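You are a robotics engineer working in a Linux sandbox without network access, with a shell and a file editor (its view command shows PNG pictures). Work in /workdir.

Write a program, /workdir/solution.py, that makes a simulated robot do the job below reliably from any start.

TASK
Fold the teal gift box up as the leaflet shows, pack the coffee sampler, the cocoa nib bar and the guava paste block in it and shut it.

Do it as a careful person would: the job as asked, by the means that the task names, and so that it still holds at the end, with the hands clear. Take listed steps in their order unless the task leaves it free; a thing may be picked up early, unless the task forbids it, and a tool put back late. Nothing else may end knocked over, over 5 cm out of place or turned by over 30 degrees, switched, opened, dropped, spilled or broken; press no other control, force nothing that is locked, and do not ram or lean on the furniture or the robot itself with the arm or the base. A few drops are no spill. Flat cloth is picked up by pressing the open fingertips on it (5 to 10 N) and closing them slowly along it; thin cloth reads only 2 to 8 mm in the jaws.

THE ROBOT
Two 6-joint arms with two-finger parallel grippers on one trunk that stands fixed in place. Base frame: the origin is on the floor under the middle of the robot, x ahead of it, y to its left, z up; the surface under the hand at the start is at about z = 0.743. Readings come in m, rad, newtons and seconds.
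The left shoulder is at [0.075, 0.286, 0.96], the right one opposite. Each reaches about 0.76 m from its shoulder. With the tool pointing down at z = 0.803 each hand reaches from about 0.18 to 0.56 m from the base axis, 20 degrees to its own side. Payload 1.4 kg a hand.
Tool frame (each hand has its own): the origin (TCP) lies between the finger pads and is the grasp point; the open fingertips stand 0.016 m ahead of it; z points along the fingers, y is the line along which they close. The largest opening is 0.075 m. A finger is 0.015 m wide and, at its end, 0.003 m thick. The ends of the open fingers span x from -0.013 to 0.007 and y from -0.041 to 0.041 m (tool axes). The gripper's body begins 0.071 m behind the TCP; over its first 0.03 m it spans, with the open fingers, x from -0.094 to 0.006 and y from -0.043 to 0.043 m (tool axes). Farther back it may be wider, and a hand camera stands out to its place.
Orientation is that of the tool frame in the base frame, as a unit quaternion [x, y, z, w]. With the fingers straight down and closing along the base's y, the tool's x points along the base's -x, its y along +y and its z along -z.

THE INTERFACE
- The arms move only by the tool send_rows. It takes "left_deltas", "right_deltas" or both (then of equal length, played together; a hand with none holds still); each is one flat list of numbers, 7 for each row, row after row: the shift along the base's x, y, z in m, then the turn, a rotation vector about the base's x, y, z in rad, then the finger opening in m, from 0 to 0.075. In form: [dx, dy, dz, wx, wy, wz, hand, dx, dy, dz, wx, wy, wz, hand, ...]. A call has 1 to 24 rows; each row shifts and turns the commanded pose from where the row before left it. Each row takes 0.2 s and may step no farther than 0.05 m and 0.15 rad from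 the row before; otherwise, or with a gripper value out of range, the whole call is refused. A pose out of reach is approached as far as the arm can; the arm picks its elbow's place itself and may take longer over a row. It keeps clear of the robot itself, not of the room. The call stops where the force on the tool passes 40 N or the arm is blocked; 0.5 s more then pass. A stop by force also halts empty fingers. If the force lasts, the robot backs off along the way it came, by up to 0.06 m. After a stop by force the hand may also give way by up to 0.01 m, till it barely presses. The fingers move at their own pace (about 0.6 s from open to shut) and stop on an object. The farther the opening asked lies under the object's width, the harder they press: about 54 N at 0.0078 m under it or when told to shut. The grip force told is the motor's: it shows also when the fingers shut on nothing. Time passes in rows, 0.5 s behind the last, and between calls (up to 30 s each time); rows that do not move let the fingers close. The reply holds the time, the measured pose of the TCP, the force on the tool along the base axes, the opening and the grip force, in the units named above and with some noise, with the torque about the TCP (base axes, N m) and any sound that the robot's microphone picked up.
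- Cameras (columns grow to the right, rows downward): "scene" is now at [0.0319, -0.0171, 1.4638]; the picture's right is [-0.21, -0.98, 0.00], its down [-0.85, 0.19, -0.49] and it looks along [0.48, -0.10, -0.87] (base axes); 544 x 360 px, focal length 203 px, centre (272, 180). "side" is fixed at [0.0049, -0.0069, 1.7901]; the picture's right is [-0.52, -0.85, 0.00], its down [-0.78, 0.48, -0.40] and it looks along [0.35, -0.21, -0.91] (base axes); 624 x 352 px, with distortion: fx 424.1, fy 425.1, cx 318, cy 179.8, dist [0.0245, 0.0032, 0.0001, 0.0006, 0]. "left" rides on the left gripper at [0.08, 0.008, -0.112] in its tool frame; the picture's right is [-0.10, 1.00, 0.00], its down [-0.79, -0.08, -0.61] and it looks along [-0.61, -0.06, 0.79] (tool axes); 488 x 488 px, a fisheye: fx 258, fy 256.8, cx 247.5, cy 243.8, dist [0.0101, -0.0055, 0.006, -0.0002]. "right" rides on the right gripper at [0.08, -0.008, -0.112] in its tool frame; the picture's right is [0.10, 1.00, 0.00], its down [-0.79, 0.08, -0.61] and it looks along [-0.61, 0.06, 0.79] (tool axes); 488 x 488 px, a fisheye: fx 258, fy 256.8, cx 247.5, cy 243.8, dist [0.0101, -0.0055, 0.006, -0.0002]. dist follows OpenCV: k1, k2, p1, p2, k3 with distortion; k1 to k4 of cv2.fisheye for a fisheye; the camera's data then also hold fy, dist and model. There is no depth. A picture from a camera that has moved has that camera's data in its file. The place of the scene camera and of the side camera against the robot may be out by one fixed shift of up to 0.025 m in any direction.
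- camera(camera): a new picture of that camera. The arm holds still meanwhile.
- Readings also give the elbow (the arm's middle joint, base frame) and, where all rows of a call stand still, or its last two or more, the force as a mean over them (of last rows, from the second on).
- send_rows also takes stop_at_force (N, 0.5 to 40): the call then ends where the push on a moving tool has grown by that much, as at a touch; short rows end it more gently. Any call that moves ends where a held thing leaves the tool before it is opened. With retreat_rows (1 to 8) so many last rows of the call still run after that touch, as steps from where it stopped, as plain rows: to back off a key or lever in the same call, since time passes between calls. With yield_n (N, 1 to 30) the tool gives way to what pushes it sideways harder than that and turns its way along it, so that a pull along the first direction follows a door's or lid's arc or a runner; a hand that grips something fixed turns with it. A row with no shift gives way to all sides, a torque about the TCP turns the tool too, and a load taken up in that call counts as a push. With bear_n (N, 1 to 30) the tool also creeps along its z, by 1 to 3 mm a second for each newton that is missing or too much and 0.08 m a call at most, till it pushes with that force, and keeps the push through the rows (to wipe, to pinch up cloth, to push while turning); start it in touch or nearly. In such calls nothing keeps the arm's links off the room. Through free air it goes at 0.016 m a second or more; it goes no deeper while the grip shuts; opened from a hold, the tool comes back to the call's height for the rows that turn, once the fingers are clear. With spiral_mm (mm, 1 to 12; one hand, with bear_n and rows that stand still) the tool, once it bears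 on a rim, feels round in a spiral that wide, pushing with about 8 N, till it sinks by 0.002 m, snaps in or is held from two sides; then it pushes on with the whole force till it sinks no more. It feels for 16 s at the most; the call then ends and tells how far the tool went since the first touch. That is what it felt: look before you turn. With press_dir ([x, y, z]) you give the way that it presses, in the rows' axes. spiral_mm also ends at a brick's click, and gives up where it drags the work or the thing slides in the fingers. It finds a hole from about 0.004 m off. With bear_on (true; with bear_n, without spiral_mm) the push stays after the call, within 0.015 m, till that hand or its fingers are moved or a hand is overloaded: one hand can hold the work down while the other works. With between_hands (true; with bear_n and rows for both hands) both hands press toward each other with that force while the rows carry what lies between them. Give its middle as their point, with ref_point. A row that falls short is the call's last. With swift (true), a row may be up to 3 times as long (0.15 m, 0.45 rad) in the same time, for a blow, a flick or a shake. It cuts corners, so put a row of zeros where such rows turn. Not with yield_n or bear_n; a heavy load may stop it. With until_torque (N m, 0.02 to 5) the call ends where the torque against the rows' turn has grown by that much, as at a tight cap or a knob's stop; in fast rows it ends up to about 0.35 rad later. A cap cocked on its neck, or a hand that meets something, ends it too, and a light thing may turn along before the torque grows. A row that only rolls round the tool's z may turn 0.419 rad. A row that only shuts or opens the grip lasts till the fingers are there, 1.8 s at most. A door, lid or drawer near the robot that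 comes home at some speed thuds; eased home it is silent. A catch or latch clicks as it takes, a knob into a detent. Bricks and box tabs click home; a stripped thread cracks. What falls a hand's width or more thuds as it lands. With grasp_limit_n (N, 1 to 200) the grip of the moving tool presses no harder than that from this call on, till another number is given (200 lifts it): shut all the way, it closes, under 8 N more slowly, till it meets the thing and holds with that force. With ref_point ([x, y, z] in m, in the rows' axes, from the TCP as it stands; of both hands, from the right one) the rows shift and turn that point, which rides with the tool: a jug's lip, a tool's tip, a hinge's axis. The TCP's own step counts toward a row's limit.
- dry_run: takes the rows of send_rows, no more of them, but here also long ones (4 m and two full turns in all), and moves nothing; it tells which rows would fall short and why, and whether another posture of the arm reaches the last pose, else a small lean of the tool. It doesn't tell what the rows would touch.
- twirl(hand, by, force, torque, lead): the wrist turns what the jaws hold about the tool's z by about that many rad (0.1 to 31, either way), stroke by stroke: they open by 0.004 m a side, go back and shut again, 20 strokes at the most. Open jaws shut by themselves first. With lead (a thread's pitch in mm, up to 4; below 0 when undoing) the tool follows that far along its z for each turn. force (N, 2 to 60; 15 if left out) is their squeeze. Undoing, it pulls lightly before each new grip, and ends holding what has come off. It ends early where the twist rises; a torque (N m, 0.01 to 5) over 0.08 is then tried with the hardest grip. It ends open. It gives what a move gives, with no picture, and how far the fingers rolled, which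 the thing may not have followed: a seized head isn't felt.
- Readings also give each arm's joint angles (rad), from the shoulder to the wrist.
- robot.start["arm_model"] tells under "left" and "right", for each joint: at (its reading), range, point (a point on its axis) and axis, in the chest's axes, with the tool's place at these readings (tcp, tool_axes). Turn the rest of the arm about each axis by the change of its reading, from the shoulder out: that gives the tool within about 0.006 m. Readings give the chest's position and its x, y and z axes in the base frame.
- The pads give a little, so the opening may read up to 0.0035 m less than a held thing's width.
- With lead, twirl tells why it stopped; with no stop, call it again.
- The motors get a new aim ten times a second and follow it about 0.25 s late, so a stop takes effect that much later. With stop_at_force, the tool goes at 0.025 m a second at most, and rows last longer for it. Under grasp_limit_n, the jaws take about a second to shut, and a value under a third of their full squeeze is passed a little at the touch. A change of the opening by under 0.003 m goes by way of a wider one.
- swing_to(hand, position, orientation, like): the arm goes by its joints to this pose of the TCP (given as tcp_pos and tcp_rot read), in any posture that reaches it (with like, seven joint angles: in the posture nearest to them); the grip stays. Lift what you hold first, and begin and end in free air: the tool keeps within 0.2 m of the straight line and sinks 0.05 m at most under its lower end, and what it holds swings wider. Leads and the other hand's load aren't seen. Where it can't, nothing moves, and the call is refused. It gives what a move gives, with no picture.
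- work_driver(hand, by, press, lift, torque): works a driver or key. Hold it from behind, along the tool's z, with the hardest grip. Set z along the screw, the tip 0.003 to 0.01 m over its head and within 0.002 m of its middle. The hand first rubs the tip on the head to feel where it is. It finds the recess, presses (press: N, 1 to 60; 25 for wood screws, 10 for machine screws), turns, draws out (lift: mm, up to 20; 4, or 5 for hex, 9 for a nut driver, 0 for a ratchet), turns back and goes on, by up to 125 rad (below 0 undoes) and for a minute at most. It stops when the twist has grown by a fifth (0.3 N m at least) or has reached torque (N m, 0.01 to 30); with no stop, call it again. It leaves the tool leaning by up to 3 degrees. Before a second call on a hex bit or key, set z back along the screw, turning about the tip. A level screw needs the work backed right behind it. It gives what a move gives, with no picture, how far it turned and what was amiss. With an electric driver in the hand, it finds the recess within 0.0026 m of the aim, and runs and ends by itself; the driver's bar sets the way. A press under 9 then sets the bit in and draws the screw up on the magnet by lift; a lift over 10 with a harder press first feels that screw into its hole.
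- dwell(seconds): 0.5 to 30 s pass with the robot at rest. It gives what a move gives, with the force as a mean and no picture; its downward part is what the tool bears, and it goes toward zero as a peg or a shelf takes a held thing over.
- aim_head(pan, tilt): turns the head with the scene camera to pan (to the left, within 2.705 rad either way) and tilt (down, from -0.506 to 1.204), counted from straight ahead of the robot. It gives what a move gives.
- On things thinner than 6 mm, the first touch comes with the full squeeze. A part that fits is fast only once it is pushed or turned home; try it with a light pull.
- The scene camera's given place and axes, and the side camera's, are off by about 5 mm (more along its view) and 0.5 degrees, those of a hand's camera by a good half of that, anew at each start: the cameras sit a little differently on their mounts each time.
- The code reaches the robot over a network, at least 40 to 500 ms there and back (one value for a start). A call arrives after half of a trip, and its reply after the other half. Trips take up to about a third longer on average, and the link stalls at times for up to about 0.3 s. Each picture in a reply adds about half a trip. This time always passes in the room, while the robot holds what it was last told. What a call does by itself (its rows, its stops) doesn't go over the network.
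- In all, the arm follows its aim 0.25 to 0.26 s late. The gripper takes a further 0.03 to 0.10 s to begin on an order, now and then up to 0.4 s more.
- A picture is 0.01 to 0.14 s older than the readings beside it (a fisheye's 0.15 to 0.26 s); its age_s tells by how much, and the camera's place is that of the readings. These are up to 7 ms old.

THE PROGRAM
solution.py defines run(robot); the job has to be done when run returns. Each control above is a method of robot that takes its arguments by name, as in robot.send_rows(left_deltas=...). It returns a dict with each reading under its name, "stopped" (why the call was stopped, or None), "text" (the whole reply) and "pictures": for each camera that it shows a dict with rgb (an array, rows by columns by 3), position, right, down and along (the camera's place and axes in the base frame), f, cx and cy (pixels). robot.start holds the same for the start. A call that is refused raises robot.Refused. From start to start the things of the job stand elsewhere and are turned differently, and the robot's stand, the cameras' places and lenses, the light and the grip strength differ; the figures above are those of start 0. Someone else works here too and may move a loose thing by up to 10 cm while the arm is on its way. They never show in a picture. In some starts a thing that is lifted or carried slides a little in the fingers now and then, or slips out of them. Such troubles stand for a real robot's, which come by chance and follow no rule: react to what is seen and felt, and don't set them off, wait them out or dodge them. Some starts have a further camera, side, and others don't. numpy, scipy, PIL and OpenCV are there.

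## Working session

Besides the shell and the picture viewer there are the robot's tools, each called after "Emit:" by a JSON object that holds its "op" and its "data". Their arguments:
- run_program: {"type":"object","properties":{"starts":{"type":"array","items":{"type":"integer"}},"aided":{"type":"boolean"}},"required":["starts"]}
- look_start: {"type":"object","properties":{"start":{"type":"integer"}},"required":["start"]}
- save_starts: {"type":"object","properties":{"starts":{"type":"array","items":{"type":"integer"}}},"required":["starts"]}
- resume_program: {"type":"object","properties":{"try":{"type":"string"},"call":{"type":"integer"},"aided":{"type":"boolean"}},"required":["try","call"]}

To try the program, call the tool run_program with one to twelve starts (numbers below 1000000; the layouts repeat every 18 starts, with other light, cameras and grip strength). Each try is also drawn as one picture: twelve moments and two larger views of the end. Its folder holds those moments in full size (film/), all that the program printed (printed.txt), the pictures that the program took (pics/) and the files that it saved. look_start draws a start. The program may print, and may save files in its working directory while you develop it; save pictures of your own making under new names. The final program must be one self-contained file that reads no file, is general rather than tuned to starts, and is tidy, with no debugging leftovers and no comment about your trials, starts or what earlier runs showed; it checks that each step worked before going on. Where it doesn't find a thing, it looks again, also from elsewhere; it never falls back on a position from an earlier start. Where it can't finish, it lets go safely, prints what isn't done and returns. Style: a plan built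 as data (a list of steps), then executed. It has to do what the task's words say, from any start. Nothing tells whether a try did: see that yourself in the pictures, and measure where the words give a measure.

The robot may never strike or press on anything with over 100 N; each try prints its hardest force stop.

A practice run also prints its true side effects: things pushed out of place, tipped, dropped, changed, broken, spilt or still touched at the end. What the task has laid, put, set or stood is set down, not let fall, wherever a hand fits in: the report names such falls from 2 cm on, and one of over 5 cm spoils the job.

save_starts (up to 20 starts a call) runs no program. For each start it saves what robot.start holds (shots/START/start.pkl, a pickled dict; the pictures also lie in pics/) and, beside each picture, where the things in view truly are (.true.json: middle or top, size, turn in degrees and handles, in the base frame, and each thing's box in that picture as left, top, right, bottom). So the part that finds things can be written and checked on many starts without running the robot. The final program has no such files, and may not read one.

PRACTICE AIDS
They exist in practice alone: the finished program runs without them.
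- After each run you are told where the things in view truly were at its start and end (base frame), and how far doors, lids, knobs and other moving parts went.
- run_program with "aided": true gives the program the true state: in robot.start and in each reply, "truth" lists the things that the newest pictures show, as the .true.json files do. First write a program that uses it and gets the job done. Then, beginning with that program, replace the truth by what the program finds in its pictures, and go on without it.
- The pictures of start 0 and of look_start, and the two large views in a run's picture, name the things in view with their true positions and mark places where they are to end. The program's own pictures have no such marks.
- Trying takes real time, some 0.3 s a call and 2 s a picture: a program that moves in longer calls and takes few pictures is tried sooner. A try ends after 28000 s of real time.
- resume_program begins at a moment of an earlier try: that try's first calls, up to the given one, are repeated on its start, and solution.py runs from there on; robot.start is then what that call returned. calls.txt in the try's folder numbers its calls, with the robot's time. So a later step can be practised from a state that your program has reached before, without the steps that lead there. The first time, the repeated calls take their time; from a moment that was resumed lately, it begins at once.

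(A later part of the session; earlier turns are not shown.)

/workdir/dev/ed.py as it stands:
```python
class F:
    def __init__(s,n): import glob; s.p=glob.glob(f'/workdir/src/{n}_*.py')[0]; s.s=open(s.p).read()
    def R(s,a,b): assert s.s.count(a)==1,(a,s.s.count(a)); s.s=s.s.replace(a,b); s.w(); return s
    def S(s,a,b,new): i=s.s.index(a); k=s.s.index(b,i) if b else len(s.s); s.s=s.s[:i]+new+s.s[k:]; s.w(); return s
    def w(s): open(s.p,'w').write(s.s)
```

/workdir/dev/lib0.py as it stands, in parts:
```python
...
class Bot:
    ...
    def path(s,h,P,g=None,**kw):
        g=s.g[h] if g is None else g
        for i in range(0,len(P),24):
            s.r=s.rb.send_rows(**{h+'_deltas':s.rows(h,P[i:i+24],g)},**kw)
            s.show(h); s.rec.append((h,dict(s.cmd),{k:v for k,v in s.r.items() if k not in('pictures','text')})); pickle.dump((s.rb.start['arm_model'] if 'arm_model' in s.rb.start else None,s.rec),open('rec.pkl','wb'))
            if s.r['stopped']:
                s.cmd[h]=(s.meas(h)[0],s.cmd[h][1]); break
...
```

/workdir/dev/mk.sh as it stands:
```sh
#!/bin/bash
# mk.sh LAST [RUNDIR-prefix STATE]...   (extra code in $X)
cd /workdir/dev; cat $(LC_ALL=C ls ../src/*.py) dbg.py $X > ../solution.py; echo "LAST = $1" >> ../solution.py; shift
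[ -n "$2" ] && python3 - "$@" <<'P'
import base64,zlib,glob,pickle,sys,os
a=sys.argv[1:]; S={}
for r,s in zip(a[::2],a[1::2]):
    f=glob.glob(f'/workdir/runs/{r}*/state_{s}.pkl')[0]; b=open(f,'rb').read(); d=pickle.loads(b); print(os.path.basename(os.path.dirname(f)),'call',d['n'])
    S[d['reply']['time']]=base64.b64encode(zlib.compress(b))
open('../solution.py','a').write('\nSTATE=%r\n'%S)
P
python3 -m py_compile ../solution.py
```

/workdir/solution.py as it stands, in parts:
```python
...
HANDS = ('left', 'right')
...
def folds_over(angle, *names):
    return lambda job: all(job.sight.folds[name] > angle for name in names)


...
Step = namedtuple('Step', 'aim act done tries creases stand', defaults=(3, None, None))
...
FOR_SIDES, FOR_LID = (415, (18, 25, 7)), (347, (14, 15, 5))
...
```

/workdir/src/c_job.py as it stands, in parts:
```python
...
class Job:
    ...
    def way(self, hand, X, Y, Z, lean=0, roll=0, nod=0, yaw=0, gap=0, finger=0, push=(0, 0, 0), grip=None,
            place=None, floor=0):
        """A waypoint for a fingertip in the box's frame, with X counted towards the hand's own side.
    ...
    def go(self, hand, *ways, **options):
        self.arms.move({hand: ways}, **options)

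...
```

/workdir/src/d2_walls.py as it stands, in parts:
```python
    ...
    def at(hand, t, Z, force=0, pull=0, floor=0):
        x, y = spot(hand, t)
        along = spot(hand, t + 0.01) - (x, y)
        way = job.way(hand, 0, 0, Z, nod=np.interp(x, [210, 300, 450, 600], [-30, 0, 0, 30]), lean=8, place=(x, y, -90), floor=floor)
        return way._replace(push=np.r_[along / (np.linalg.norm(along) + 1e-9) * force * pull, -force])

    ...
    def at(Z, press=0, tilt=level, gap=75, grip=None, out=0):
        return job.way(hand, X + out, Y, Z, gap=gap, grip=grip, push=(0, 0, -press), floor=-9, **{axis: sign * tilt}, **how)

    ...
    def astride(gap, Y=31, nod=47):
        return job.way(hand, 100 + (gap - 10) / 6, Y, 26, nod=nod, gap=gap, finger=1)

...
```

```bash
cd /workdir/dev; cut -c1-190 ../runs/064_start27/log.txt | head -90
```

```text
== 16a roll the right side wall over the ears call 340 t=717
  347 front wall r[ 42 -63  39] g3 F[-1 -2  0] box[423  -8 -87] back=67 front=85 LBE=80 LFE=81 RBE=79 RFE=83 RI=23
  355 ear l[94 36 40] g2 F[-2 -3  4] box[423  -9 -87] LBE=89 LI=14
  360 square l[93 24 29] g2 F[ 0 -1 13] box[424  -9 -87] tilt2 z0.747 back=88 front=92
  361 square r[ 44 -57  42] g3 F[ 3 -9  8] box[424  -9 -87] tilt2 z0.747 
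  367 raised r[ 90 -18  81] g0 F[ 1  1 -2] box[424  -9 -87] 
  368 spread r[114  -8  51] g54 F[ 1 -1  2] box[424  -9 -87] 
  369 half r[101 -19  35] g48 F[ 3 -4  1] box[424  -9 -87] front=86
  371 rolled r[108 -25  12] g35 F[0 0 1] box[424  -9 -87] 
  374 squeezed [94. 25. 18.] g1.3 gf55.5 F[ 2.  3. -0.] t=-0.5 i=23.0 heard=0
PRINT   trouble: the right side flap did not roll over
TROUBLE Trouble('the right side flap did not roll over') ['side_wall:1391']
  374 exc l[93 24 29] g2 F[-1 -2 12] box[428 -11 -85] RBE=72 RFE=92
  375 exc r[94 25 18] g1 F[-3  2  0] box[428 -11 -85] 
  !378 t=782 stopped in row 4 (left hand): the force on the tool passed its limit at 40 N (the readings are from after the 
PRINT   trouble while letting go: stopped in row 4 (left hand): the force on the tool passed its limit at 40 N (the readings are from after the stop); the commanded pose is now the measured 
 look (526, 0.92, 1812) [416. -11. -84.] err[-0.6  0.3 -0.1] back=79 LFE=69(65) RBE=74(71)
== 16b roll the right side wall over the ears call 392 t=806
  402 front wall r[ 43 -64  39] g2 F[0 2 0] box[425 -14 -84] back=78 LBE=81 LFE=65 RFE=82
  409 ear l[93 28 33] g2 F[-3 -3  4] box[425 -13 -84] LBE=89
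  411 square l[93 22 27] g2 F[2 1 9] box[425 -14 -84] tilt2 z0.747 back=89 front=92
  412 square r[ 45 -58  41] g2 F[  2 -11   9] box[426 -14 -84] tilt2 z0.747 
  418 raised r[ 92 -14  84] g0 F[ 1  2 -2] box[426 -14 -84] 
  419 spread r[113  -4  57] g54 F[-1 -5  2] box[426 -14 -84] 
  420 half r[103 -15  42] g49 F[ 3 -5  0] box[426 -14 -84] front=86
  422 rolled r[107 -20  19] g35 F[-1  0  2] box[426 -14 -84] 
  425 squeezed [93. 32. 25.] g0.0 gf46.0 F[ 3.  3. -1.] t=-0.4 i=23.0 heard=0
PRINT   trouble: the right side flap did not roll over
TROUBLE Trouble('the right side flap did not roll over') ['side_wall:1391']
  425 exc l[93 22 26] g2 F[ 0 -1  9] box[427 -14 -84] RBE=63 RFE=91
  426 exc r[93 32 25] g0 F[-3  4 -1] box[427 -14 -84] 
 look (508, 0.9, 1820) [409. -14. -79.] err[ 0.4  0.7 -0.4] front=80 LFE=54(53) LBE=80(81) RBE=61(63)
== 16c roll the right side wall over the ears call 443 t=901
-- bring [415.   0. -90.]
  448 front wall r[ 42 -66  39] g2 F[ 1 -2  1] box[419 -15 -79] back=77 front=80 LBE=81 LFE=53 RFE=83
 look (528, 0.91, 1802) [413.  -0. -90.] err[ 0.3 -0.4  0.2] 
  461 front wall r[ 42 -67  39] g2 F[ 3 -3  1] box[423  -1 -90] 
  472 ear l[93 11 16] g2 F[-5 -6  5] box[425  -2 -91] LBE=90
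  477 square l[93  8  5] g2 F[ 4  2 10] box[426  -2 -90] back=86 front=92 LFE=32
  478 square r[ 46 -57  38] g3 F[ 3 -9  6] box[426  -2 -90] 
  484 raised r[ 94 -12  91] g0 F[ 1  2 -4] box[426  -2 -90] front=84 LFE=42
  485 spread r[116  -2  62] g54 F[0 2 2] box[426  -2 -90] 
  486 half r[106 -15  46] g48 F[ 3 -3  1] box[426  -2 -90] 
  488 rolled r[111 -20  24] g34 F[-1  0  2] box[426  -2 -90] 
  491 squeezed [95. 30. 30.] g0.0 gf47.0 F[3. 4. 0.] t=-0.4 i=23.0 heard=0
PRINT   trouble: the right side flap did not roll over
TROUBLE Trouble('the right side flap did not roll over') ['side_wall:1391']
  491 exc l[93  8  5] g2 F[ 2  2 11] box[426  -2 -90] RFE=88
  492 exc r[95 30 30] g0 F[-3  3  0] box[426  -2 -90] 
 look (527, 0.9, 1765) [389.   8. -79.] err[ 0.6 -0.3  0.5] front=76 LFE=49(49) LBE=85(80)
EXC Trouble('it did not work in 3 tries') ['perform:1645']
end t= 1020.9
```

```bash
cd /workdir/dev; cat > /tmp/e1.py <<'E'
import sys; sys.path.insert(0,'/workdir/dev')
from ed import F
f=F('e')
f.R("""    *[Step(f'roll the""","""    *[Step(f'crease the {hand} side flap', partial(raise_side, hand=hand), folds_over(38, f'{hand} outer'), 4,
           [f'{hand} {part}' for part in ('outer', 'inner', 'front ear', 'back ear')], FOR_SIDES) for hand in HANDS],
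    *[Step(f'roll the""")
E
python3 /tmp/e1.py; echo "PLAN = [s._replace(tries=1) if 'roll' in s.aim else s for s in PLAN]" > /tmp/x1.py; X=/tmp/x1.py ./mk.sh 19 061_start27 16a 061_start34 16a; grep -c "crease the" ../solution.py
```

```text
061_start27 call 340
061_start34 call 391
1
```

Emit:
{"op": "resume_program", "data": {"try": "061_start27", "call": 340, "aided": true}}

```text
start 27: the program ran to its end; ended at 991 s after 139 calls; force stops 0; side effects: none; picture: runs/065_start27/film.png
truly, at the start (base frame, m): teal gift box middle [0.366, -0.004, 0.744], turned -89.0 degrees; coffee sampler middle [0.4, 0.327, 0.753], turned 143.0 degrees; teal gift box inside top [0.37, -0.004, 0.746], turned -89.0 degrees; cocoa nib bar middle [0.624, 0.332, 0.751], turned 88.0 degrees; guava paste block middle [0.538, -0.268, 0.751], turned -2.0 degrees; teal gift box right front ear middle [0.276, -0.128, 0.744], turned to -0.0 degrees (shut 90.0, open 0.0); teal gift box front wall middle [0.273, -0.006, 0.744], turned to 0.0 degrees (shut 90.0, open 0.0); teal gift box right outer wall middle [0.369, -0.135, 0.744], turned to 0.0 degrees (shut 90.0, open 0.0); teal gift box right wall top middle [0.369, -0.171, 0.744], turned to 0.0 degrees (shut 90.0, open 0.0); teal gift box right inner wall middle [0.37, -0.206, 0.744], turned to 0.0 degrees (shut 90.0, open 0.0); teal gift box left front ear middle [0.272, 0.117, 0.744], turned to -0.0 degrees (shut 90.0, open 0.0); teal gift box right back ear middle [0.461, -0.125, 0.744], turned to 0.0 degrees (shut 90.0, open 0.0); teal gift box back wall middle [0.461, -0.002, 0.744], turned to -0.0 degrees (shut 90.0, open 0.0); teal gift box left outer wall middle [0.364, 0.127, 0.744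], turned to 0.0 degrees (shut 90.0, open 0.0); teal gift box left wall top middle [0.364, 0.163, 0.744], turned to 0.0 degrees (shut 90.0, open 0.0); teal gift box left back ear middle [0.457, 0.12, 0.744], turned to 0.0 degrees (shut 90.0, open 0.0)
truly, at the end (base frame, m): teal gift box middle [0.427, -0.019, 0.744], turned -90.0 degrees; coffee sampler middle [0.417, 0.374, 0.753], turned 89.0 degrees; teal gift box inside top [0.431, -0.019, 0.746], turned -90.0 degrees; cocoa nib bar middle [0.624, 0.332, 0.751], turned 88.0 degrees; guava paste block middle [0.457, -0.373, 0.751], turned -91.0 degrees; teal gift box right lid wing middle [0.497, -0.13, 0.87], turned to 0.0 degrees (shut 90.0, open 0.0); teal gift box right wall top middle [0.427, -0.114, 0.81], turned to 80.3 degrees (shut 90.0, open 0.0); teal gift box left lid wing middle [0.497, 0.092, 0.87], turned to 1.0 degrees (shut 90.0, open 0.0); teal gift box right outer wall middle [0.427, -0.117, 0.777], turned to 89.6 degrees (shut 90.0, open 0.0); teal gift box right front ear middle [0.393, -0.114, 0.775], turned to 89.6 degrees (shut 90.0, open 0.0); teal gift box right inner wall middle [0.427, -0.11, 0.779], turned to 99.0 degrees (shut 90.0, open 0.0); teal gift box right back ear middle [0.463, -0.114, 0.778], turned to 89.5 degrees (shut 90.0, open 0.0); teal gift box left wall top middle [0.427, 0.076, 0.81], turned to 89.6 degrees (shut 90.0, open 0.0); teal gift box left outer wall middle [0.427, 0.08, 0.777], turned to 89.6 degrees (shut 90.0, open 0.0); teal gift box left front ear middle [0.393, 0.076, 0.775], turned to 89.6 degrees (shut 90.0, open 0.0); teal gift box left inner wall middle [0.427, 0.073, 0.778], turned to 89.8 degrees (shut 90.0, open 0.0)
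truly, parts that move: teal gift box right front ear turns from 90 (shut) to 0 (open) degrees: -0 at the start, -0 to 95.1 on the way, 89.6 at the end; teal gift box front wall turns from 90 (shut) to 0 (open) degrees: 0 at the start, 0 to 92.2 on the way, 91.2 at the end; teal gift box right outer wall turns from 90 (shut) to 0 (open) degrees: 0 at the start, 0 to 90.8 on the way, 89.6 at the end; teal gift box right wall top turns from 90 (shut) to 0 (open) degrees: 0 at the start, -0.5 to 90.7 on the way, 80.3 at the end; teal gift box right inner wall turns from 90 (shut) to 0 (open) degrees: 0 at the start, 0 to 108.8 on the way, 99 at the end; teal gift box left front ear turns from 90 (shut) to 0 (open) degrees: -0 at the start, -0 to 90 on the way, 89.6 at the end; teal gift box right back ear turns from 90 (shut) to 0 (open) degrees: 0 at the start, 0 to 97.5 on the way, 89.5 at the end; teal gift box back wall turns from 90 (shut) to 0 (open) degrees: -0 at the start, -0 to 86.5 on the way, 86 at the end
```

```bash
cd /workdir/dev; cut -c1-190 ../runs/065_start27/log.txt | head -90
```

```text
== 16a crease the left side flap call 340 t=717
  347 front wall r[ 41 -63  41] g2 F[ 0 -2  0] box[423  -7 -87] back=67 front=84 LBE=80 LFE=81 RBE=79 RFE=83 RI=23
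  356 raised l[ 99 -13  82] g0 F[-1  1 -3] box[422 -10 -87] LBE=88 LFE=89 LI=19 LO=86 LT=4
 look (547, 0.91, 1717) [412.  -9. -87.] err[ 0.6 -0.2 -0.1] LFE=83(81) LO=49(48)
== 17a crease the right side flap call 364 t=765
  372 front wall l[ 42 -66  39] g2 F[ 0 -2  1] box[423 -11 -88] LBE=81 LFE=81 LO=47
  380 raised r[ 92 -17  83] g0 F[ 2 -1  0] box[423 -10 -88] front=81 RBE=90 RFE=90 RI=32 RO=90 RT=5
 look (494, 0.87, 1537) [411.  -7. -87.] err[-0.3  1.5  0.4] RFE=89(83) RO=50(50) RI=29(27)
== 18a roll the right side wall over the ears call 388 t=817
  395 front wall r[ 41 -63  40] g2 F[ 2 -3  1] box[422  -9 -87] front=84 RBE=79 RFE=83 RI=27 RO=50 RT=1
  402 ear l[94 36 41] g2 F[-2 -1  4] box[422  -9 -87] LBE=89
  407 square l[93 24 30] g2 F[ 0 -3 14] box[422  -9 -87] tilt1 z0.746 back=86 front=92 LFE=88 RBE=83 RFE=88
  408 square r[ 43 -56  41] g3 F[ 2 -9  8] box[422  -9 -87] tilt1 z0.746 
  414 raised r[ 95 -18  81] g0 F[ 2 -1 -2] box[423  -9 -87] LFE=81 RBE=90 RO=90
  415 spread r[123 -13  52] g54 F[ 5 -2  7] box[418  -4 -90] LBE=94 RBE=98 RFE=95 RI=45 RT=16
  416 half r[ 93 -12  43] g48 F[ 4 -6  3] box[418  -4 -90] front=84 RBE=90 RFE=90 RI=55 RT=66
  418 rolled r[ 97 -16  19] g35 F[-2  0  3] box[418  -5 -90] RI=66 RT=90
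  421 squeezed [96. 22. 20.] g8.7 gf54.9 F[-1.  1.  2.] t=71.3 i=108.8 heard=0
  422 palm10 [96. 20. 15.] g9.2 gf18.9 F[-6. -4. 24.] t=77.0 i=103.3 heard=0
  423 palm17 [97. 16.  9.] g9.2 gf18.7 F[-5. -2. 25.] t=79.0 i=101.3 heard=0
  !424 t=887 heard: click, click
  424 palm19 [98. 14.  6.] g9.5 gf12.7 F[-4. -2. 26.] t=79.7 i=100.6 heard=2
  425 palm19 [98. 14.  6.] g9.5 gf12.4 F[-5. -1. 26.] t=79.7 i=100.6 heard=2
  426 palm19 [98. 14.  5.] g9.7 gf6.7 F[-2. -1. 26.] t=79.7 i=100.6 heard=2
  427 open [89. 22. 16.] g25.6 gf0.0 F[-4. -2.  6.] t=79.0 i=100.3 heard=2
 look (379, 0.91, 1183) [422.  -6. -82.] err[-2.1  0.6  0.7] back=85 LO=45(41) LI=12(17) RBE=90(90) RO=90(90) RT=90(79) RI=90(100)
== 19a roll the left side wall over the ears call 434 t=904
-- bring [415.   0. -90.]
  440 front wall l[ 41 -63  39] g2 F[-3 -2  1] box[436 -10 -82] LBE=82 LO=42 RI=100
 look (395, 0.89, 1218) [416.  -4. -90.] err[-0.8  1.5  0.6] LI=12(17) RT=90(79) RI=90(100)
  454 front wall r[ 43 -63  40] g2 F[-1  1  0] box[425  -5 -89] RT=79
  459 raised l[ 97 -15  84] g0 F[-5 -5 -2] box[425  -5 -89] front=91 LBE=89 LFE=90 LO=89
  460 spread l[125  -4  58] g53 F[-3 -2  6] box[425  -5 -89] LI=35 LT=22
  461 half l[101 -10  46] g48 F[-6 -6  4] box[425  -5 -89] LT=82
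  463 rolled l[103 -15  22] g35 F[ 0 -2  4] box[425  -5 -89] LI=54 LT=99
  466 squeezed [93. 25. 23.] g8.4 gf55.3 F[ 1. -2. -1.] t=69.0 i=111.0 heard=2
  467 palm10 [92. 23. 18.] g8.9 gf19.0 F[-7.  1. 21.] t=73.1 i=107.0 heard=2
  !468 t=972 heard: click, click
  468 palm17 [94. 19. 11.] g9.0 gf19.8 F[-6. -1. 25.] t=79.8 i=100.5 heard=4
  469 palm19 [95. 16.  7.] g9.1 gf12.3 F[-3. -0. 24.] t=81.6 i=98.8 heard=4
  470 palm19 [95. 17.  7.] g9.1 gf11.6 F[-3. -1. 24.] t=82.4 i=97.9 heard=4
  471 palm19 [95. 17.  7.] g9.3 gf6.8 F[-3. -1. 24.] t=87.5 i=93.0 heard=4
  472 open [86. 24. 18.] g26.4 gf0.1 F[ 1. -4. -1.] t=89.6 i=89.8 heard=4
 look (296, 0.9, 1053) [416. -17. -90.] err[-0.9  0.6 -0.1] front=92(91) LFE=90(90) LBE=90(90) LO=90(90) LT=90(90) LI=90(90) RT=90(80) RI=90(99)
FINISHED
== 20a pack the coffee sampler call 479 t=991
end t= 990.7
```

```bash
cd /workdir/dev; cat > /tmp/e1.py <<'E'
import sys; sys.path.insert(0,'/workdir/dev')
from ed import F
f=F('d2')
f.R("return job.way(hand, 94.5, 31, Z, nod=47, grip=grip, push=(0, 0, -press))","return job.way(hand, 94.5, 29, Z, nod=47, grip=grip, push=(0, 0, -press))._replace(point=PALM)")
f.R("def astride(gap, Y=31, nod=47)","def astride(gap, Y=29, nod=47)")
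f.R("""((10, 18), (17, 18), (19, 12), (19, 8), (19, 4)):
            job.go(hand, *[at(18, 0, press)] * 3""","""((10, 18), (18, 18), (21, 12), (21, 7), (21, 4)):
            job.go(hand, *[at(13, 0, press)] * 3""")
f.R("*[at(18, 26, 15)] * 3","*[at(13, 26, 18)] * 3")
F('a').R("""# The corners of a hand's""","""PALM = np.array([0, 0, -71.0])

# The corners of a hand's""")
E
python3 /tmp/e1.py && echo "PLAN = [s._replace(tries=1) if 'shut' in s.aim else s._replace(tries=2) for s in PLAN]" > /tmp/x1.py && X=/tmp/x1.py ./mk.sh 26 065_start27 20a
```

```text
065_start27 call 479
```

Emit:
{"op": "resume_program", "data": {"try": "065_start27", "call": 479, "aided": true}}

```text
start 27: the program ran to its end; ended at 1076 s after 67 calls; force stops 0; side effects: none; picture: runs/066_start27/film.png
truly, at the start (base frame, m): teal gift box middle [0.366, -0.004, 0.744], turned -89.0 degrees; coffee sampler middle [0.4, 0.327, 0.753], turned 143.0 degrees; teal gift box inside top [0.37, -0.004, 0.746], turned -89.0 degrees; cocoa nib bar middle [0.624, 0.332, 0.751], turned 88.0 degrees; guava paste block middle [0.538, -0.268, 0.751], turned -2.0 degrees; teal gift box right front ear middle [0.276, -0.128, 0.744], turned to -0.0 degrees (shut 90.0, open 0.0); teal gift box front wall middle [0.273, -0.006, 0.744], turned to 0.0 degrees (shut 90.0, open 0.0); teal gift box right outer wall middle [0.369, -0.135, 0.744], turned to 0.0 degrees (shut 90.0, open 0.0); teal gift box right wall top middle [0.369, -0.171, 0.744], turned to 0.0 degrees (shut 90.0, open 0.0); teal gift box right inner wall middle [0.37, -0.206, 0.744], turned to 0.0 degrees (shut 90.0, open 0.0); teal gift box left front ear middle [0.272, 0.117, 0.744], turned to -0.0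 degrees (shut 90.0, open 0.0); teal gift box right back ear middle [0.461, -0.125, 0.744], turned to 0.0 degrees (shut 90.0, open 0.0); teal gift box back wall middle [0.461, -0.002, 0.744], turned to -0.0 degrees (shut 90.0, open 0.0); teal gift box left outer wall middle [0.364, 0.127, 0.744], turned to 0.0 degrees (shut 90.0, open 0.0); teal gift box left wall top middle [0.364, 0.163, 0.744], turned to 0.0 degrees (shut 90.0, open 0.0); teal gift box left back ear middle [0.457, 0.12, 0.744], turned to 0.0 degrees (shut 90.0, open 0.0)
truly, at the end (base frame, m): teal gift box middle [0.427, -0.019, 0.744], turned -90.0 degrees; coffee sampler middle [0.423, 0.027, 0.756], turned 93.0 degrees; teal gift box inside top [0.431, -0.019, 0.746], turned -90.0 degrees; cocoa nib bar middle [0.624, 0.332, 0.751], turned 88.0 degrees; guava paste block middle [0.457, -0.373, 0.751], turned -91.0 degrees; teal gift box left lid wing middle [0.497, 0.092, 0.87], turned to 1.0 degrees (shut 90.0, open 0.0); teal gift box right lid wing middle [0.497, -0.13, 0.87], turned to 0.0 degrees (shut 90.0, open 0.0); teal gift box left wall top middle [0.427, 0.076, 0.81], turned to 89.6 degrees (shut 90.0, open 0.0); teal gift box right wall top middle [0.427, -0.114, 0.81], turned to 80.3 degrees (shut 90.0, open 0.0); teal gift box left outer wall middle [0.427, 0.08, 0.777], turned to 89.6 degrees (shut 90.0, open 0.0); teal gift box left front ear middle [0.393, 0.076, 0.775], turned to 89.6 degrees (shut 90.0, open 0.0); teal gift box right outer wall middle [0.427, -0.117, 0.777], turned to 89.6 degrees (shut 90.0, open 0.0); teal gift box left inner wall middle [0.427, 0.073, 0.778], turned to 89.8 degrees (shut 90.0, open 0.0); teal gift box right front ear middle [0.393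, -0.114, 0.775], turned to 89.6 degrees (shut 90.0, open 0.0); teal gift box left back ear middle [0.463, 0.076, 0.778], turned to 89.5 degrees (shut 90.0, open 0.0); teal gift box right inner wall middle [0.427, -0.11, 0.779], turned to 99.0 degrees (shut 90.0, open 0.0)
truly, parts that move: teal gift box right front ear turns from 90 (shut) to 0 (open) degrees: -0 at the start, -0 to 95.1 on the way, 89.6 at the end; teal gift box front wall turns from 90 (shut) to 0 (open) degrees: 0 at the start, 0 to 92.2 on the way, 91.2 at the end; teal gift box right outer wall turns from 90 (shut) to 0 (open) degrees: 0 at the start, 0 to 90.8 on the way, 89.6 at the end; teal gift box right wall top turns from 90 (shut) to 0 (open) degrees: 0 at the start, -0.5 to 90.7 on the way, 80.3 at the end; teal gift box right inner wall turns from 90 (shut) to 0 (open) degrees: 0 at the start, 0 to 108.8 on the way, 99 at the end; teal gift box left front ear turns from 90 (shut) to 0 (open) degrees: -0 at the start, -0 to 90 on the way, 89.6 at the end; teal gift box right back ear turns from 90 (shut) to 0 (open) degrees: 0 at the start, 0 to 97.5 on the way, 89.5 at the end; teal gift box back wall turns from 90 (shut) to 0 (open) degrees: -0 at the start, -0 to 86.5 on the way, 85.9 at the end
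```

```bash
cd /workdir/dev; cut -c1-200 ../runs/066_start27/log.txt | head -120
```

```text
== 20a pack the coffee sampler call 479 t=991
  spot coffe 0.92 [410. 373.] 90.0 true[417 374  10  89]
  488 grip l[390  -4   8] g45 F[ 1 -3  0] box[427 -19 -90] LBE=90 LFE=90 LI=90 LO=90 LT=90 RBE=90 RFE=90 RI=99 RO=90 RT=80
  495 over l[44 -3 77] g45 F[ 9  8 -2] box[427 -19 -90] back=86 front=91
  499 down l[46  1 11] g45 F[-4 -6  3] box[427 -19 -90] 
  spot coffe 0.55 [498.   1.] 261.0 true[423  27  13  93]
 look (309, 0.9, 895) [415. -18. -90.] err[-1.4 -0.4 -0.1] RT=90(80) RI=90(99)
== 20b pack the coffee sampler call 508 t=1030
survey [('coffe', 0.8, False, 'true[423  27  13  93]')]
survey [('coffe', 0.8, False, 'true[423  27  13  93]')]
survey [('coffe', 0.8, False, 'true[423  27  13  93]')]
survey [('coffe', 0.8, False, 'true[423  27  13  93]')]
survey [('coffe', 0.8, False, 'true[423  27  13  93]')]
PRINT   trouble: the coffee sampler is out of sight or reach
TROUBLE Trouble('the coffee sampler is out of sight or reach') ['pack:993']
  528 exc l[353  74 175] g75 F[  0 -12  -3] box[427 -19 -90] 
  529 exc r[309  69 174] g75 F[  0 -11  -4] box[427 -19 -90] 
 look (311, 0.89, 929) [415. -18. -90.] err[-1.4 -0.6 -0.2] RT=90(80) RI=90(99)
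EXC Trouble('it did not work in 2 tries') ['perform:1649']
end t= 1076.2
```

```bash
cd /workdir/dev; ls ../runs/066_start27 | head -9 | tr '\n' ' '; python3 v.py 066 3 1.0 1-6
```

```text
calls.txt film film.png log.txt pics printed.txt shot001_20a_left.pkl shot002_over_left.pkl shot003_20a_left.pkl 
```

View /workdir/pics/a.png

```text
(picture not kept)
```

```bash
cd /workdir; cat src/b_see.py | sed -n '1,60p;175,295p'; cat dev/vis.py
```

```text
# ---------------------------------------------------------------- cameras

class View:
    """A picture with the place and axes of its camera; pose gives these for a state of the estimate."""

    def __init__(self, data, pose, state):
        self.lens = {key: data.get(key) for key in ('f', 'fy', 'cx', 'cy', 'dist', 'model')}
        self.pose = pose
        self.at, self.axes = pose(state)
        self.rgb = cv2.GaussianBlur(np.asarray(data['rgb'], np.float32), (0, 0), 0.7)
        red, green, blue = self.rgb.transpose(2, 0, 1)
        self.teal = (np.minimum(green, blue) - red) / (red + green + blue + 30)
        self.votes = np.clip(self.teal / 0.03 - 1.5, 0, 1) - np.clip(-self.teal / 0.03 - 1, 0, 1)

    def project(self, points, change=np.zeros(6)):
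        q = (points - self.at - change[:3]) @ turn(change[3:]) @ self.axes
        lens = self.lens
        if lens['model'] == 'fisheye':
            r = np.hypot(q[..., 0], q[..., 1]) + 1e-9
            angle = np.arctan2(r, q[..., 2])
            bounded = np.minimum(angle, 1.6) ** 2
            xy = q[..., :2] * (angle * np.polyval([*lens['dist'][::-1], 1], bounded) / r)[..., None]
        else:
            xy = q[..., :2] / np.maximum(q[..., 2:], 1)
        return xy * [lens['f'], lens['fy'] or lens['f']] + [lens['cx'], lens['cy']]

    def sample(self, image, pixels):
        """An image of this view's size at an array of rows of pixels; 0 beyond its border."""
        return cv2.remap(image, np.float32(pixels), None, cv2.INTER_LINEAR)


# ---------------------------------------------------------------- the blank

# The box's frame: the origin is on the table under the middle of the base, X runs to the right,
# Y towards the lid and Z up.

def oblong(x0, x1, y0, y1):
    return [(x0, y0), (x1, y0), (x1, y1), (x0, y1)]


def make_panels():
    """Each panel's parent, a point and the axis of its crease, and its outline in the flat blank."""
    tuck = [(81, 247), (81, 286), (78.5, 295), (72, 301.5), (63, 304)]
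    ear = [(96, 64), (147, 64), (150, 67), (150, 107.5), (126, 122), (96, 124)]
    wing = [(88, 128.5), (99, 131.5), (110, 137.5), (120, 147), (128, 157), (141, 179), (141, 219), (88, 238)]
    panels = {'base': (None, None, None, oblong(-97, 97, -60.5, 60.5)),
              'front': ('base', (0, -61.5), (-1, 0, 0), oblong(-94, 94, -125.3, -62.5)),
              'back': ('base', (0, 61.5), (1, 0, 0), oblong(-94, 94, 62.5, 125.6)),
              'lid': ('back', (0, 126.6), (1, 0, 0), oblong(-86.3, 86.3, 127.6, 245.1)),
              'tuck': ('lid', (0, 246.1), (1, 0, 0), tuck + [(-x, y) for x, y in tuck[::-1]])}
    for hand, s in SIDE.items():
        for name, parent, crease, outline in (
                ('front ear', 'front', 95, [(x, -y) for x, y in ear[::-1]]), ('back ear', 'back', 95, ear),
                ('wing', 'lid', 87.2, wing), ('outer', 'base', 98.1, oblong(99, 162.2, -62.5, 62.5)),
                ('top', f'{hand} outer', 163.2, oblong(164, 169.2, -58.7, 58.7)),
                ('inner', f'{hand} top', 170, [(171, -58.7), (230, -56), (230, 56), (171, 58.7)])):
            panels[f'{hand} {name}'] = (parent, (s * crease, 0), (0, -s, 0), [(s * x, y) for x, y in outline[::s]])
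    return panels
    across = pixels[:, None] + offsets[:, None] * normals[:, None]
    colours, teal = view.sample(view.rgb, across), view.sample(view.teal, across)
    inner, outer = colours[:, 4:-8], colours[:, 8:-4]
    contrast = np.abs(inner - outer).sum(2) / (colours.sum(2).mean(1)[:, None] * 2 + 60)
    wood = teal[:, 12:] < -0.04
    valid = (teal[:, :-12] > 0.07) & (colours[:, 12:].sum(2) > 0) & (wood | (not outline_only))
    k = (contrast * valid * np.exp(-(offsets[6:-6] / reach) ** 2)).argmax(1).clip(1, contrast.shape[1] - 2)
    rows = np.arange(len(k))
    before, peak, after = (contrast[rows, k + d] for d in (-1, 0, 1))
    found = valid[rows, k] & (peak > 0.025) & (peak >= np.maximum(before, after) * 0.97)
    shift = np.clip(0.25 * (after - before) / np.maximum(2 * peak - before - after, 1e-6), -0.5, 0.5)
    return offsets[6 + k] + shift, found * np.where(wood[rows, k], 1, 0.3)


class Sight:
    """Keeps the box's shape and the errors of the arms and cameras, as one Kalman filter."""

    PART = {'box': slice(0, 19), 'scene': slice(19, 25), 'left': slice(25, 47), 'right': slice(47, 69)}
    JITTER = [1.0] * 3 + [0.004] * 3

    def __init__(self, arms):
        self.arms = arms
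        self.state = np.r_[np.zeros(25), ARM_USUAL, ARM_USUAL]
        self.spread = np.diag(np.r_[np.ones(19), [13] * 3, [0.008] * 3, ARM_SPREAD, ARM_SPREAD]) ** 2
        self.shape, self.place = self.state[:19], self.state[:3]
        arms.errors = {h: self.state[self.PART[h]] for h in HANDS}

    @property
    def folds(self):
        return dict(zip(FOLDS, self.shape[3:]))

    def expect(self, folds):
        self.shape[3:] = [folds.get(name, angle) for name, angle in self.folds.items()]

    def take(self, camera):
        data, part = self.arms.robot.camera(camera=camera)['pictures'][camera], self.PART[camera]
        at, axes = np.array(data['position']) * 1e3, np.array([data['right'], data['down'], data['along']], float).T
        if camera == 'scene':
            def pose(state):
                return at + state[part][:3], turn(state[part][3:]) @ axes
        else:
            p, R = self.arms.reading(camera)
            q = inverse(camera, p, R)[0]
            torques = weight_torques(camera, q)

            def pose(state):
                e = state[part]
                p_true, R_true = true_pose(camera, q, e, torques)
                return p_true + R_true @ (R.T @ (at - p) + e[EYE_SHIFT]), R_true @ turn(e[EYE_TILT]) @ R.T @ axes
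        return View(data, pose, self.state)

    def doubt(self, mm, deg, folds):
        """Forgets how well the box's shape was known."""
        self.spread[:19] = self.spread[:, :19] = 0
        self.spread[:19, :19] = np.diag([mm, mm, deg, *[folds.get(name, 0.2) for name in FOLDS]]) ** 2

    def search(self, views, starts):
        """Climbs from each of some shapes to the one that agrees best with the views."""
        spread = np.sqrt(np.diag(self.spread)[:19])
        grain = np.array([1, 1, 0.5] + [1 if name in ('back', 'lid') else 2 for name in FOLDS])
        results = []
        for start in starts:
            def merit(shape):
                return CARD.agreement(views, shape) - 4 * np.log1p(((shape - start) / spread) ** 2).sum()

            shape, best = start, merit(start)
            for size, count in ((20, 0), (8, 2), (4, 1), (3, 8), (2, 1), (1, 1)):
                for i in np.flatnonzero((spread >= size * grain / 2)[:19 if count else 3]):
                    span = count if i > 2 and spread[i] > 10 else 1
                    for _ in range(6):
                        trials = [shape + np.eye(19)[i] * size * grain[i] * k for k in range(-span, span + 1) if k]
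                        trials = [np.r_[t[:3], np.clip(t[3:], *FOLD_RANGE)] for t in trials]
                        score, trial = max(((merit(t), t) for t in trials), key=lambda r: r[0])
                        if score <= best:
                            break
                        best, shape, span = score, trial, 1
            results.append((best, shape))
        return max(results, key=lambda r: r[0])[1]

    def fit(self, views, shape, reaches, learn=False):
        """Lays the edges of a shape on those in the views. False if too few of them fit."""
        n = len(self.state)
        usual = np.r_[self.state, np.zeros(6 * len(views))]
        prior = np.diag(np.r_[np.ones(n), np.tile(self.JITTER, len(views))] ** -2.0)
        prior[:n, :n] = np.linalg.inv(self.spread)
        state = np.r_[shape, usual[19:]]
        steering = []
        for v, view in enumerate(views):
            at, axes = view.pose(self.state)
            nudged = [view.pose(self.state + d) for d in np.eye(n) * 1e-4]
            H = np.array([np.r_[p - at, turn_of(R @ axes.T)] for p, R in nudged]).T / 1e-4
            steering.append(np.c_[H, np.eye(6, 6 * len(views), 6 * v)])
        for reach in reaches:
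            posed = CARD.posed(state[:19])
            moves = np.stack([CARD.posed(state[:19] + d)[2] - posed[2] for d in np.eye(19) * 0.01], 2) / 0.01
            rows = []
            for v, view in enumerate(views):
                (at, axes), jitter = view.pose(state[:n]), state[n + 6 * v:][:6]
                view.at, view.axes = at + jitter[:3], turn(jitter[3:]) @ axes
                points, pixels, normals, shows = CARD.seen(view, state[:19], posed)
                miss, weight = find_edges(view, pixels, normals, reach, reach > 6)
                slope = np.stack([((view.project(points, d) - pixels) * normals).sum(1) for d in np.eye(6) * 1e-4], 1) / 1e-4
                J = slope @ steering[v]
                J[:, :19] = -np.einsum('ni,nij->nj', slope[:, :3], moves)
                rows.append(np.c_[J, miss, weight * np.where(CARD.crease < 0, 1, 0.4)][shows & (weight > 0)])
            rows = np.vstack(rows)
            J, miss, trust, step = rows[:, :-2], rows[:, -2], rows[:, -1], np.zeros(len(state))
            for _ in range(6):
                weight = 0.5 * trust / (1 + ((miss - J @ step) / max(reach / 4, 0.8)) ** 2) ** 2
                information = J.T @ (J * weight[:, None]) + prior
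                step = np.linalg.solve(information, J.T @ (weight * miss) - prior @ (state - usual))
            state = state + step
        good = trust @ (np.abs(miss - J @ step) < 1)
        self.note = (round(good), round(good / (trust.sum() + 1e-9), 2), round(CARD.agreement(views, state[:19])))  #D
        if good < 25 or good < 0.55 * trust.sum():
            return False
        keep = n if learn else 19
        self.state[:keep] = state[:keep]
        if learn:
            self.spread = np.linalg.inv(information)[:n, :n]
        return True
import glob,pickle,time,sys
exec(''.join(open(f).read() for f in sorted(glob.glob('/workdir/src/[ab]*_*.py'))))
np.set_printoptions(precision=1, suppress=True, linewidth=220)
class Rb:
    def __init__(s,r): s.start=r; s.r=r
    def camera(s,camera): return s.r
def key(n): return n.replace('teal gift box ','').replace(' wall top', ' top').replace(' wall', '').replace('lid wing', 'wing').replace(' flap', '')
SH={n:(''.join(w[0] for w in n.split()).upper() if ' ' in n else n) for n in FOLDS}
def groups(pat):
    out={}
    for f in sorted(glob.glob(pat)):
        run=f.split('/')[-2]; tag=f.split('/')[-1].split('_')[1]; out.setdefault((run,tag),[]).append(f)
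    return out
def load(files):
    rs=[pickle.load(open(f,'rb')) for f in files]; rb=Rb(rs[0]); arms=Arms(rb); s=Sight(arms); st,sp=rs[0]['state'],rs[0]['spread']
    if len(st)==53: s.state[:3]=st[:3]; s.state[19:]=st[3:]; s.spread[19:,19:]=sp[3:,3:]; s.expect(rs[-1].get('folds',{}))
    else: s.state[:]=st; s.spread[:]=sp
    views=[]; T={}; place=None
    for r in rs:
        rb.r=r; arms.reply=r; views.append(s.take(list(r['pictures'])[0]))
        for t in r.get('truth') or []:
            if 'now' in t and key(t['name']) in FOLDS: T[key(t['name'])]=t['now']
            if t['name']=='teal gift box': place=np.array([t['centre'][0]*1e3,t['centre'][1]*1e3,t['yaw']])
    return s,views,T,place
def draw(views,shape,k=1.0):
    ims=[]
    for v in views:
        im=(255*(v.rgb/255.)**0.8).astype(np.uint8); sc=k*(1 if im.shape[0]>400 else 2.5); im=cv2.resize(im,None,fx=sc,fy=sc,interpolation=cv2.INTER_CUBIC)
        _,px,n,sh=CARD.seen(v,shape,CARD.posed(shape)); 
        for p,c in zip((px[sh]+.5)*sc-.5,CARD.crease[sh]): cv2.circle(im,tuple(np.int32(p.round())),1 if k>1.3 else 0,(255,0,0) if c<0 else (255,255,0),-1)
        if v.rgb.shape[0]<400:
            c=np.int32((px.mean(0))*sc); h=int(200*k); im=cv2.copyMakeBorder(im,h,h,h,h,0)[c[1]:c[1]+2*h,c[0]:c[0]+2*h]
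        ims.append(im[:int(400*k)])
    return np.hstack(ims)
```

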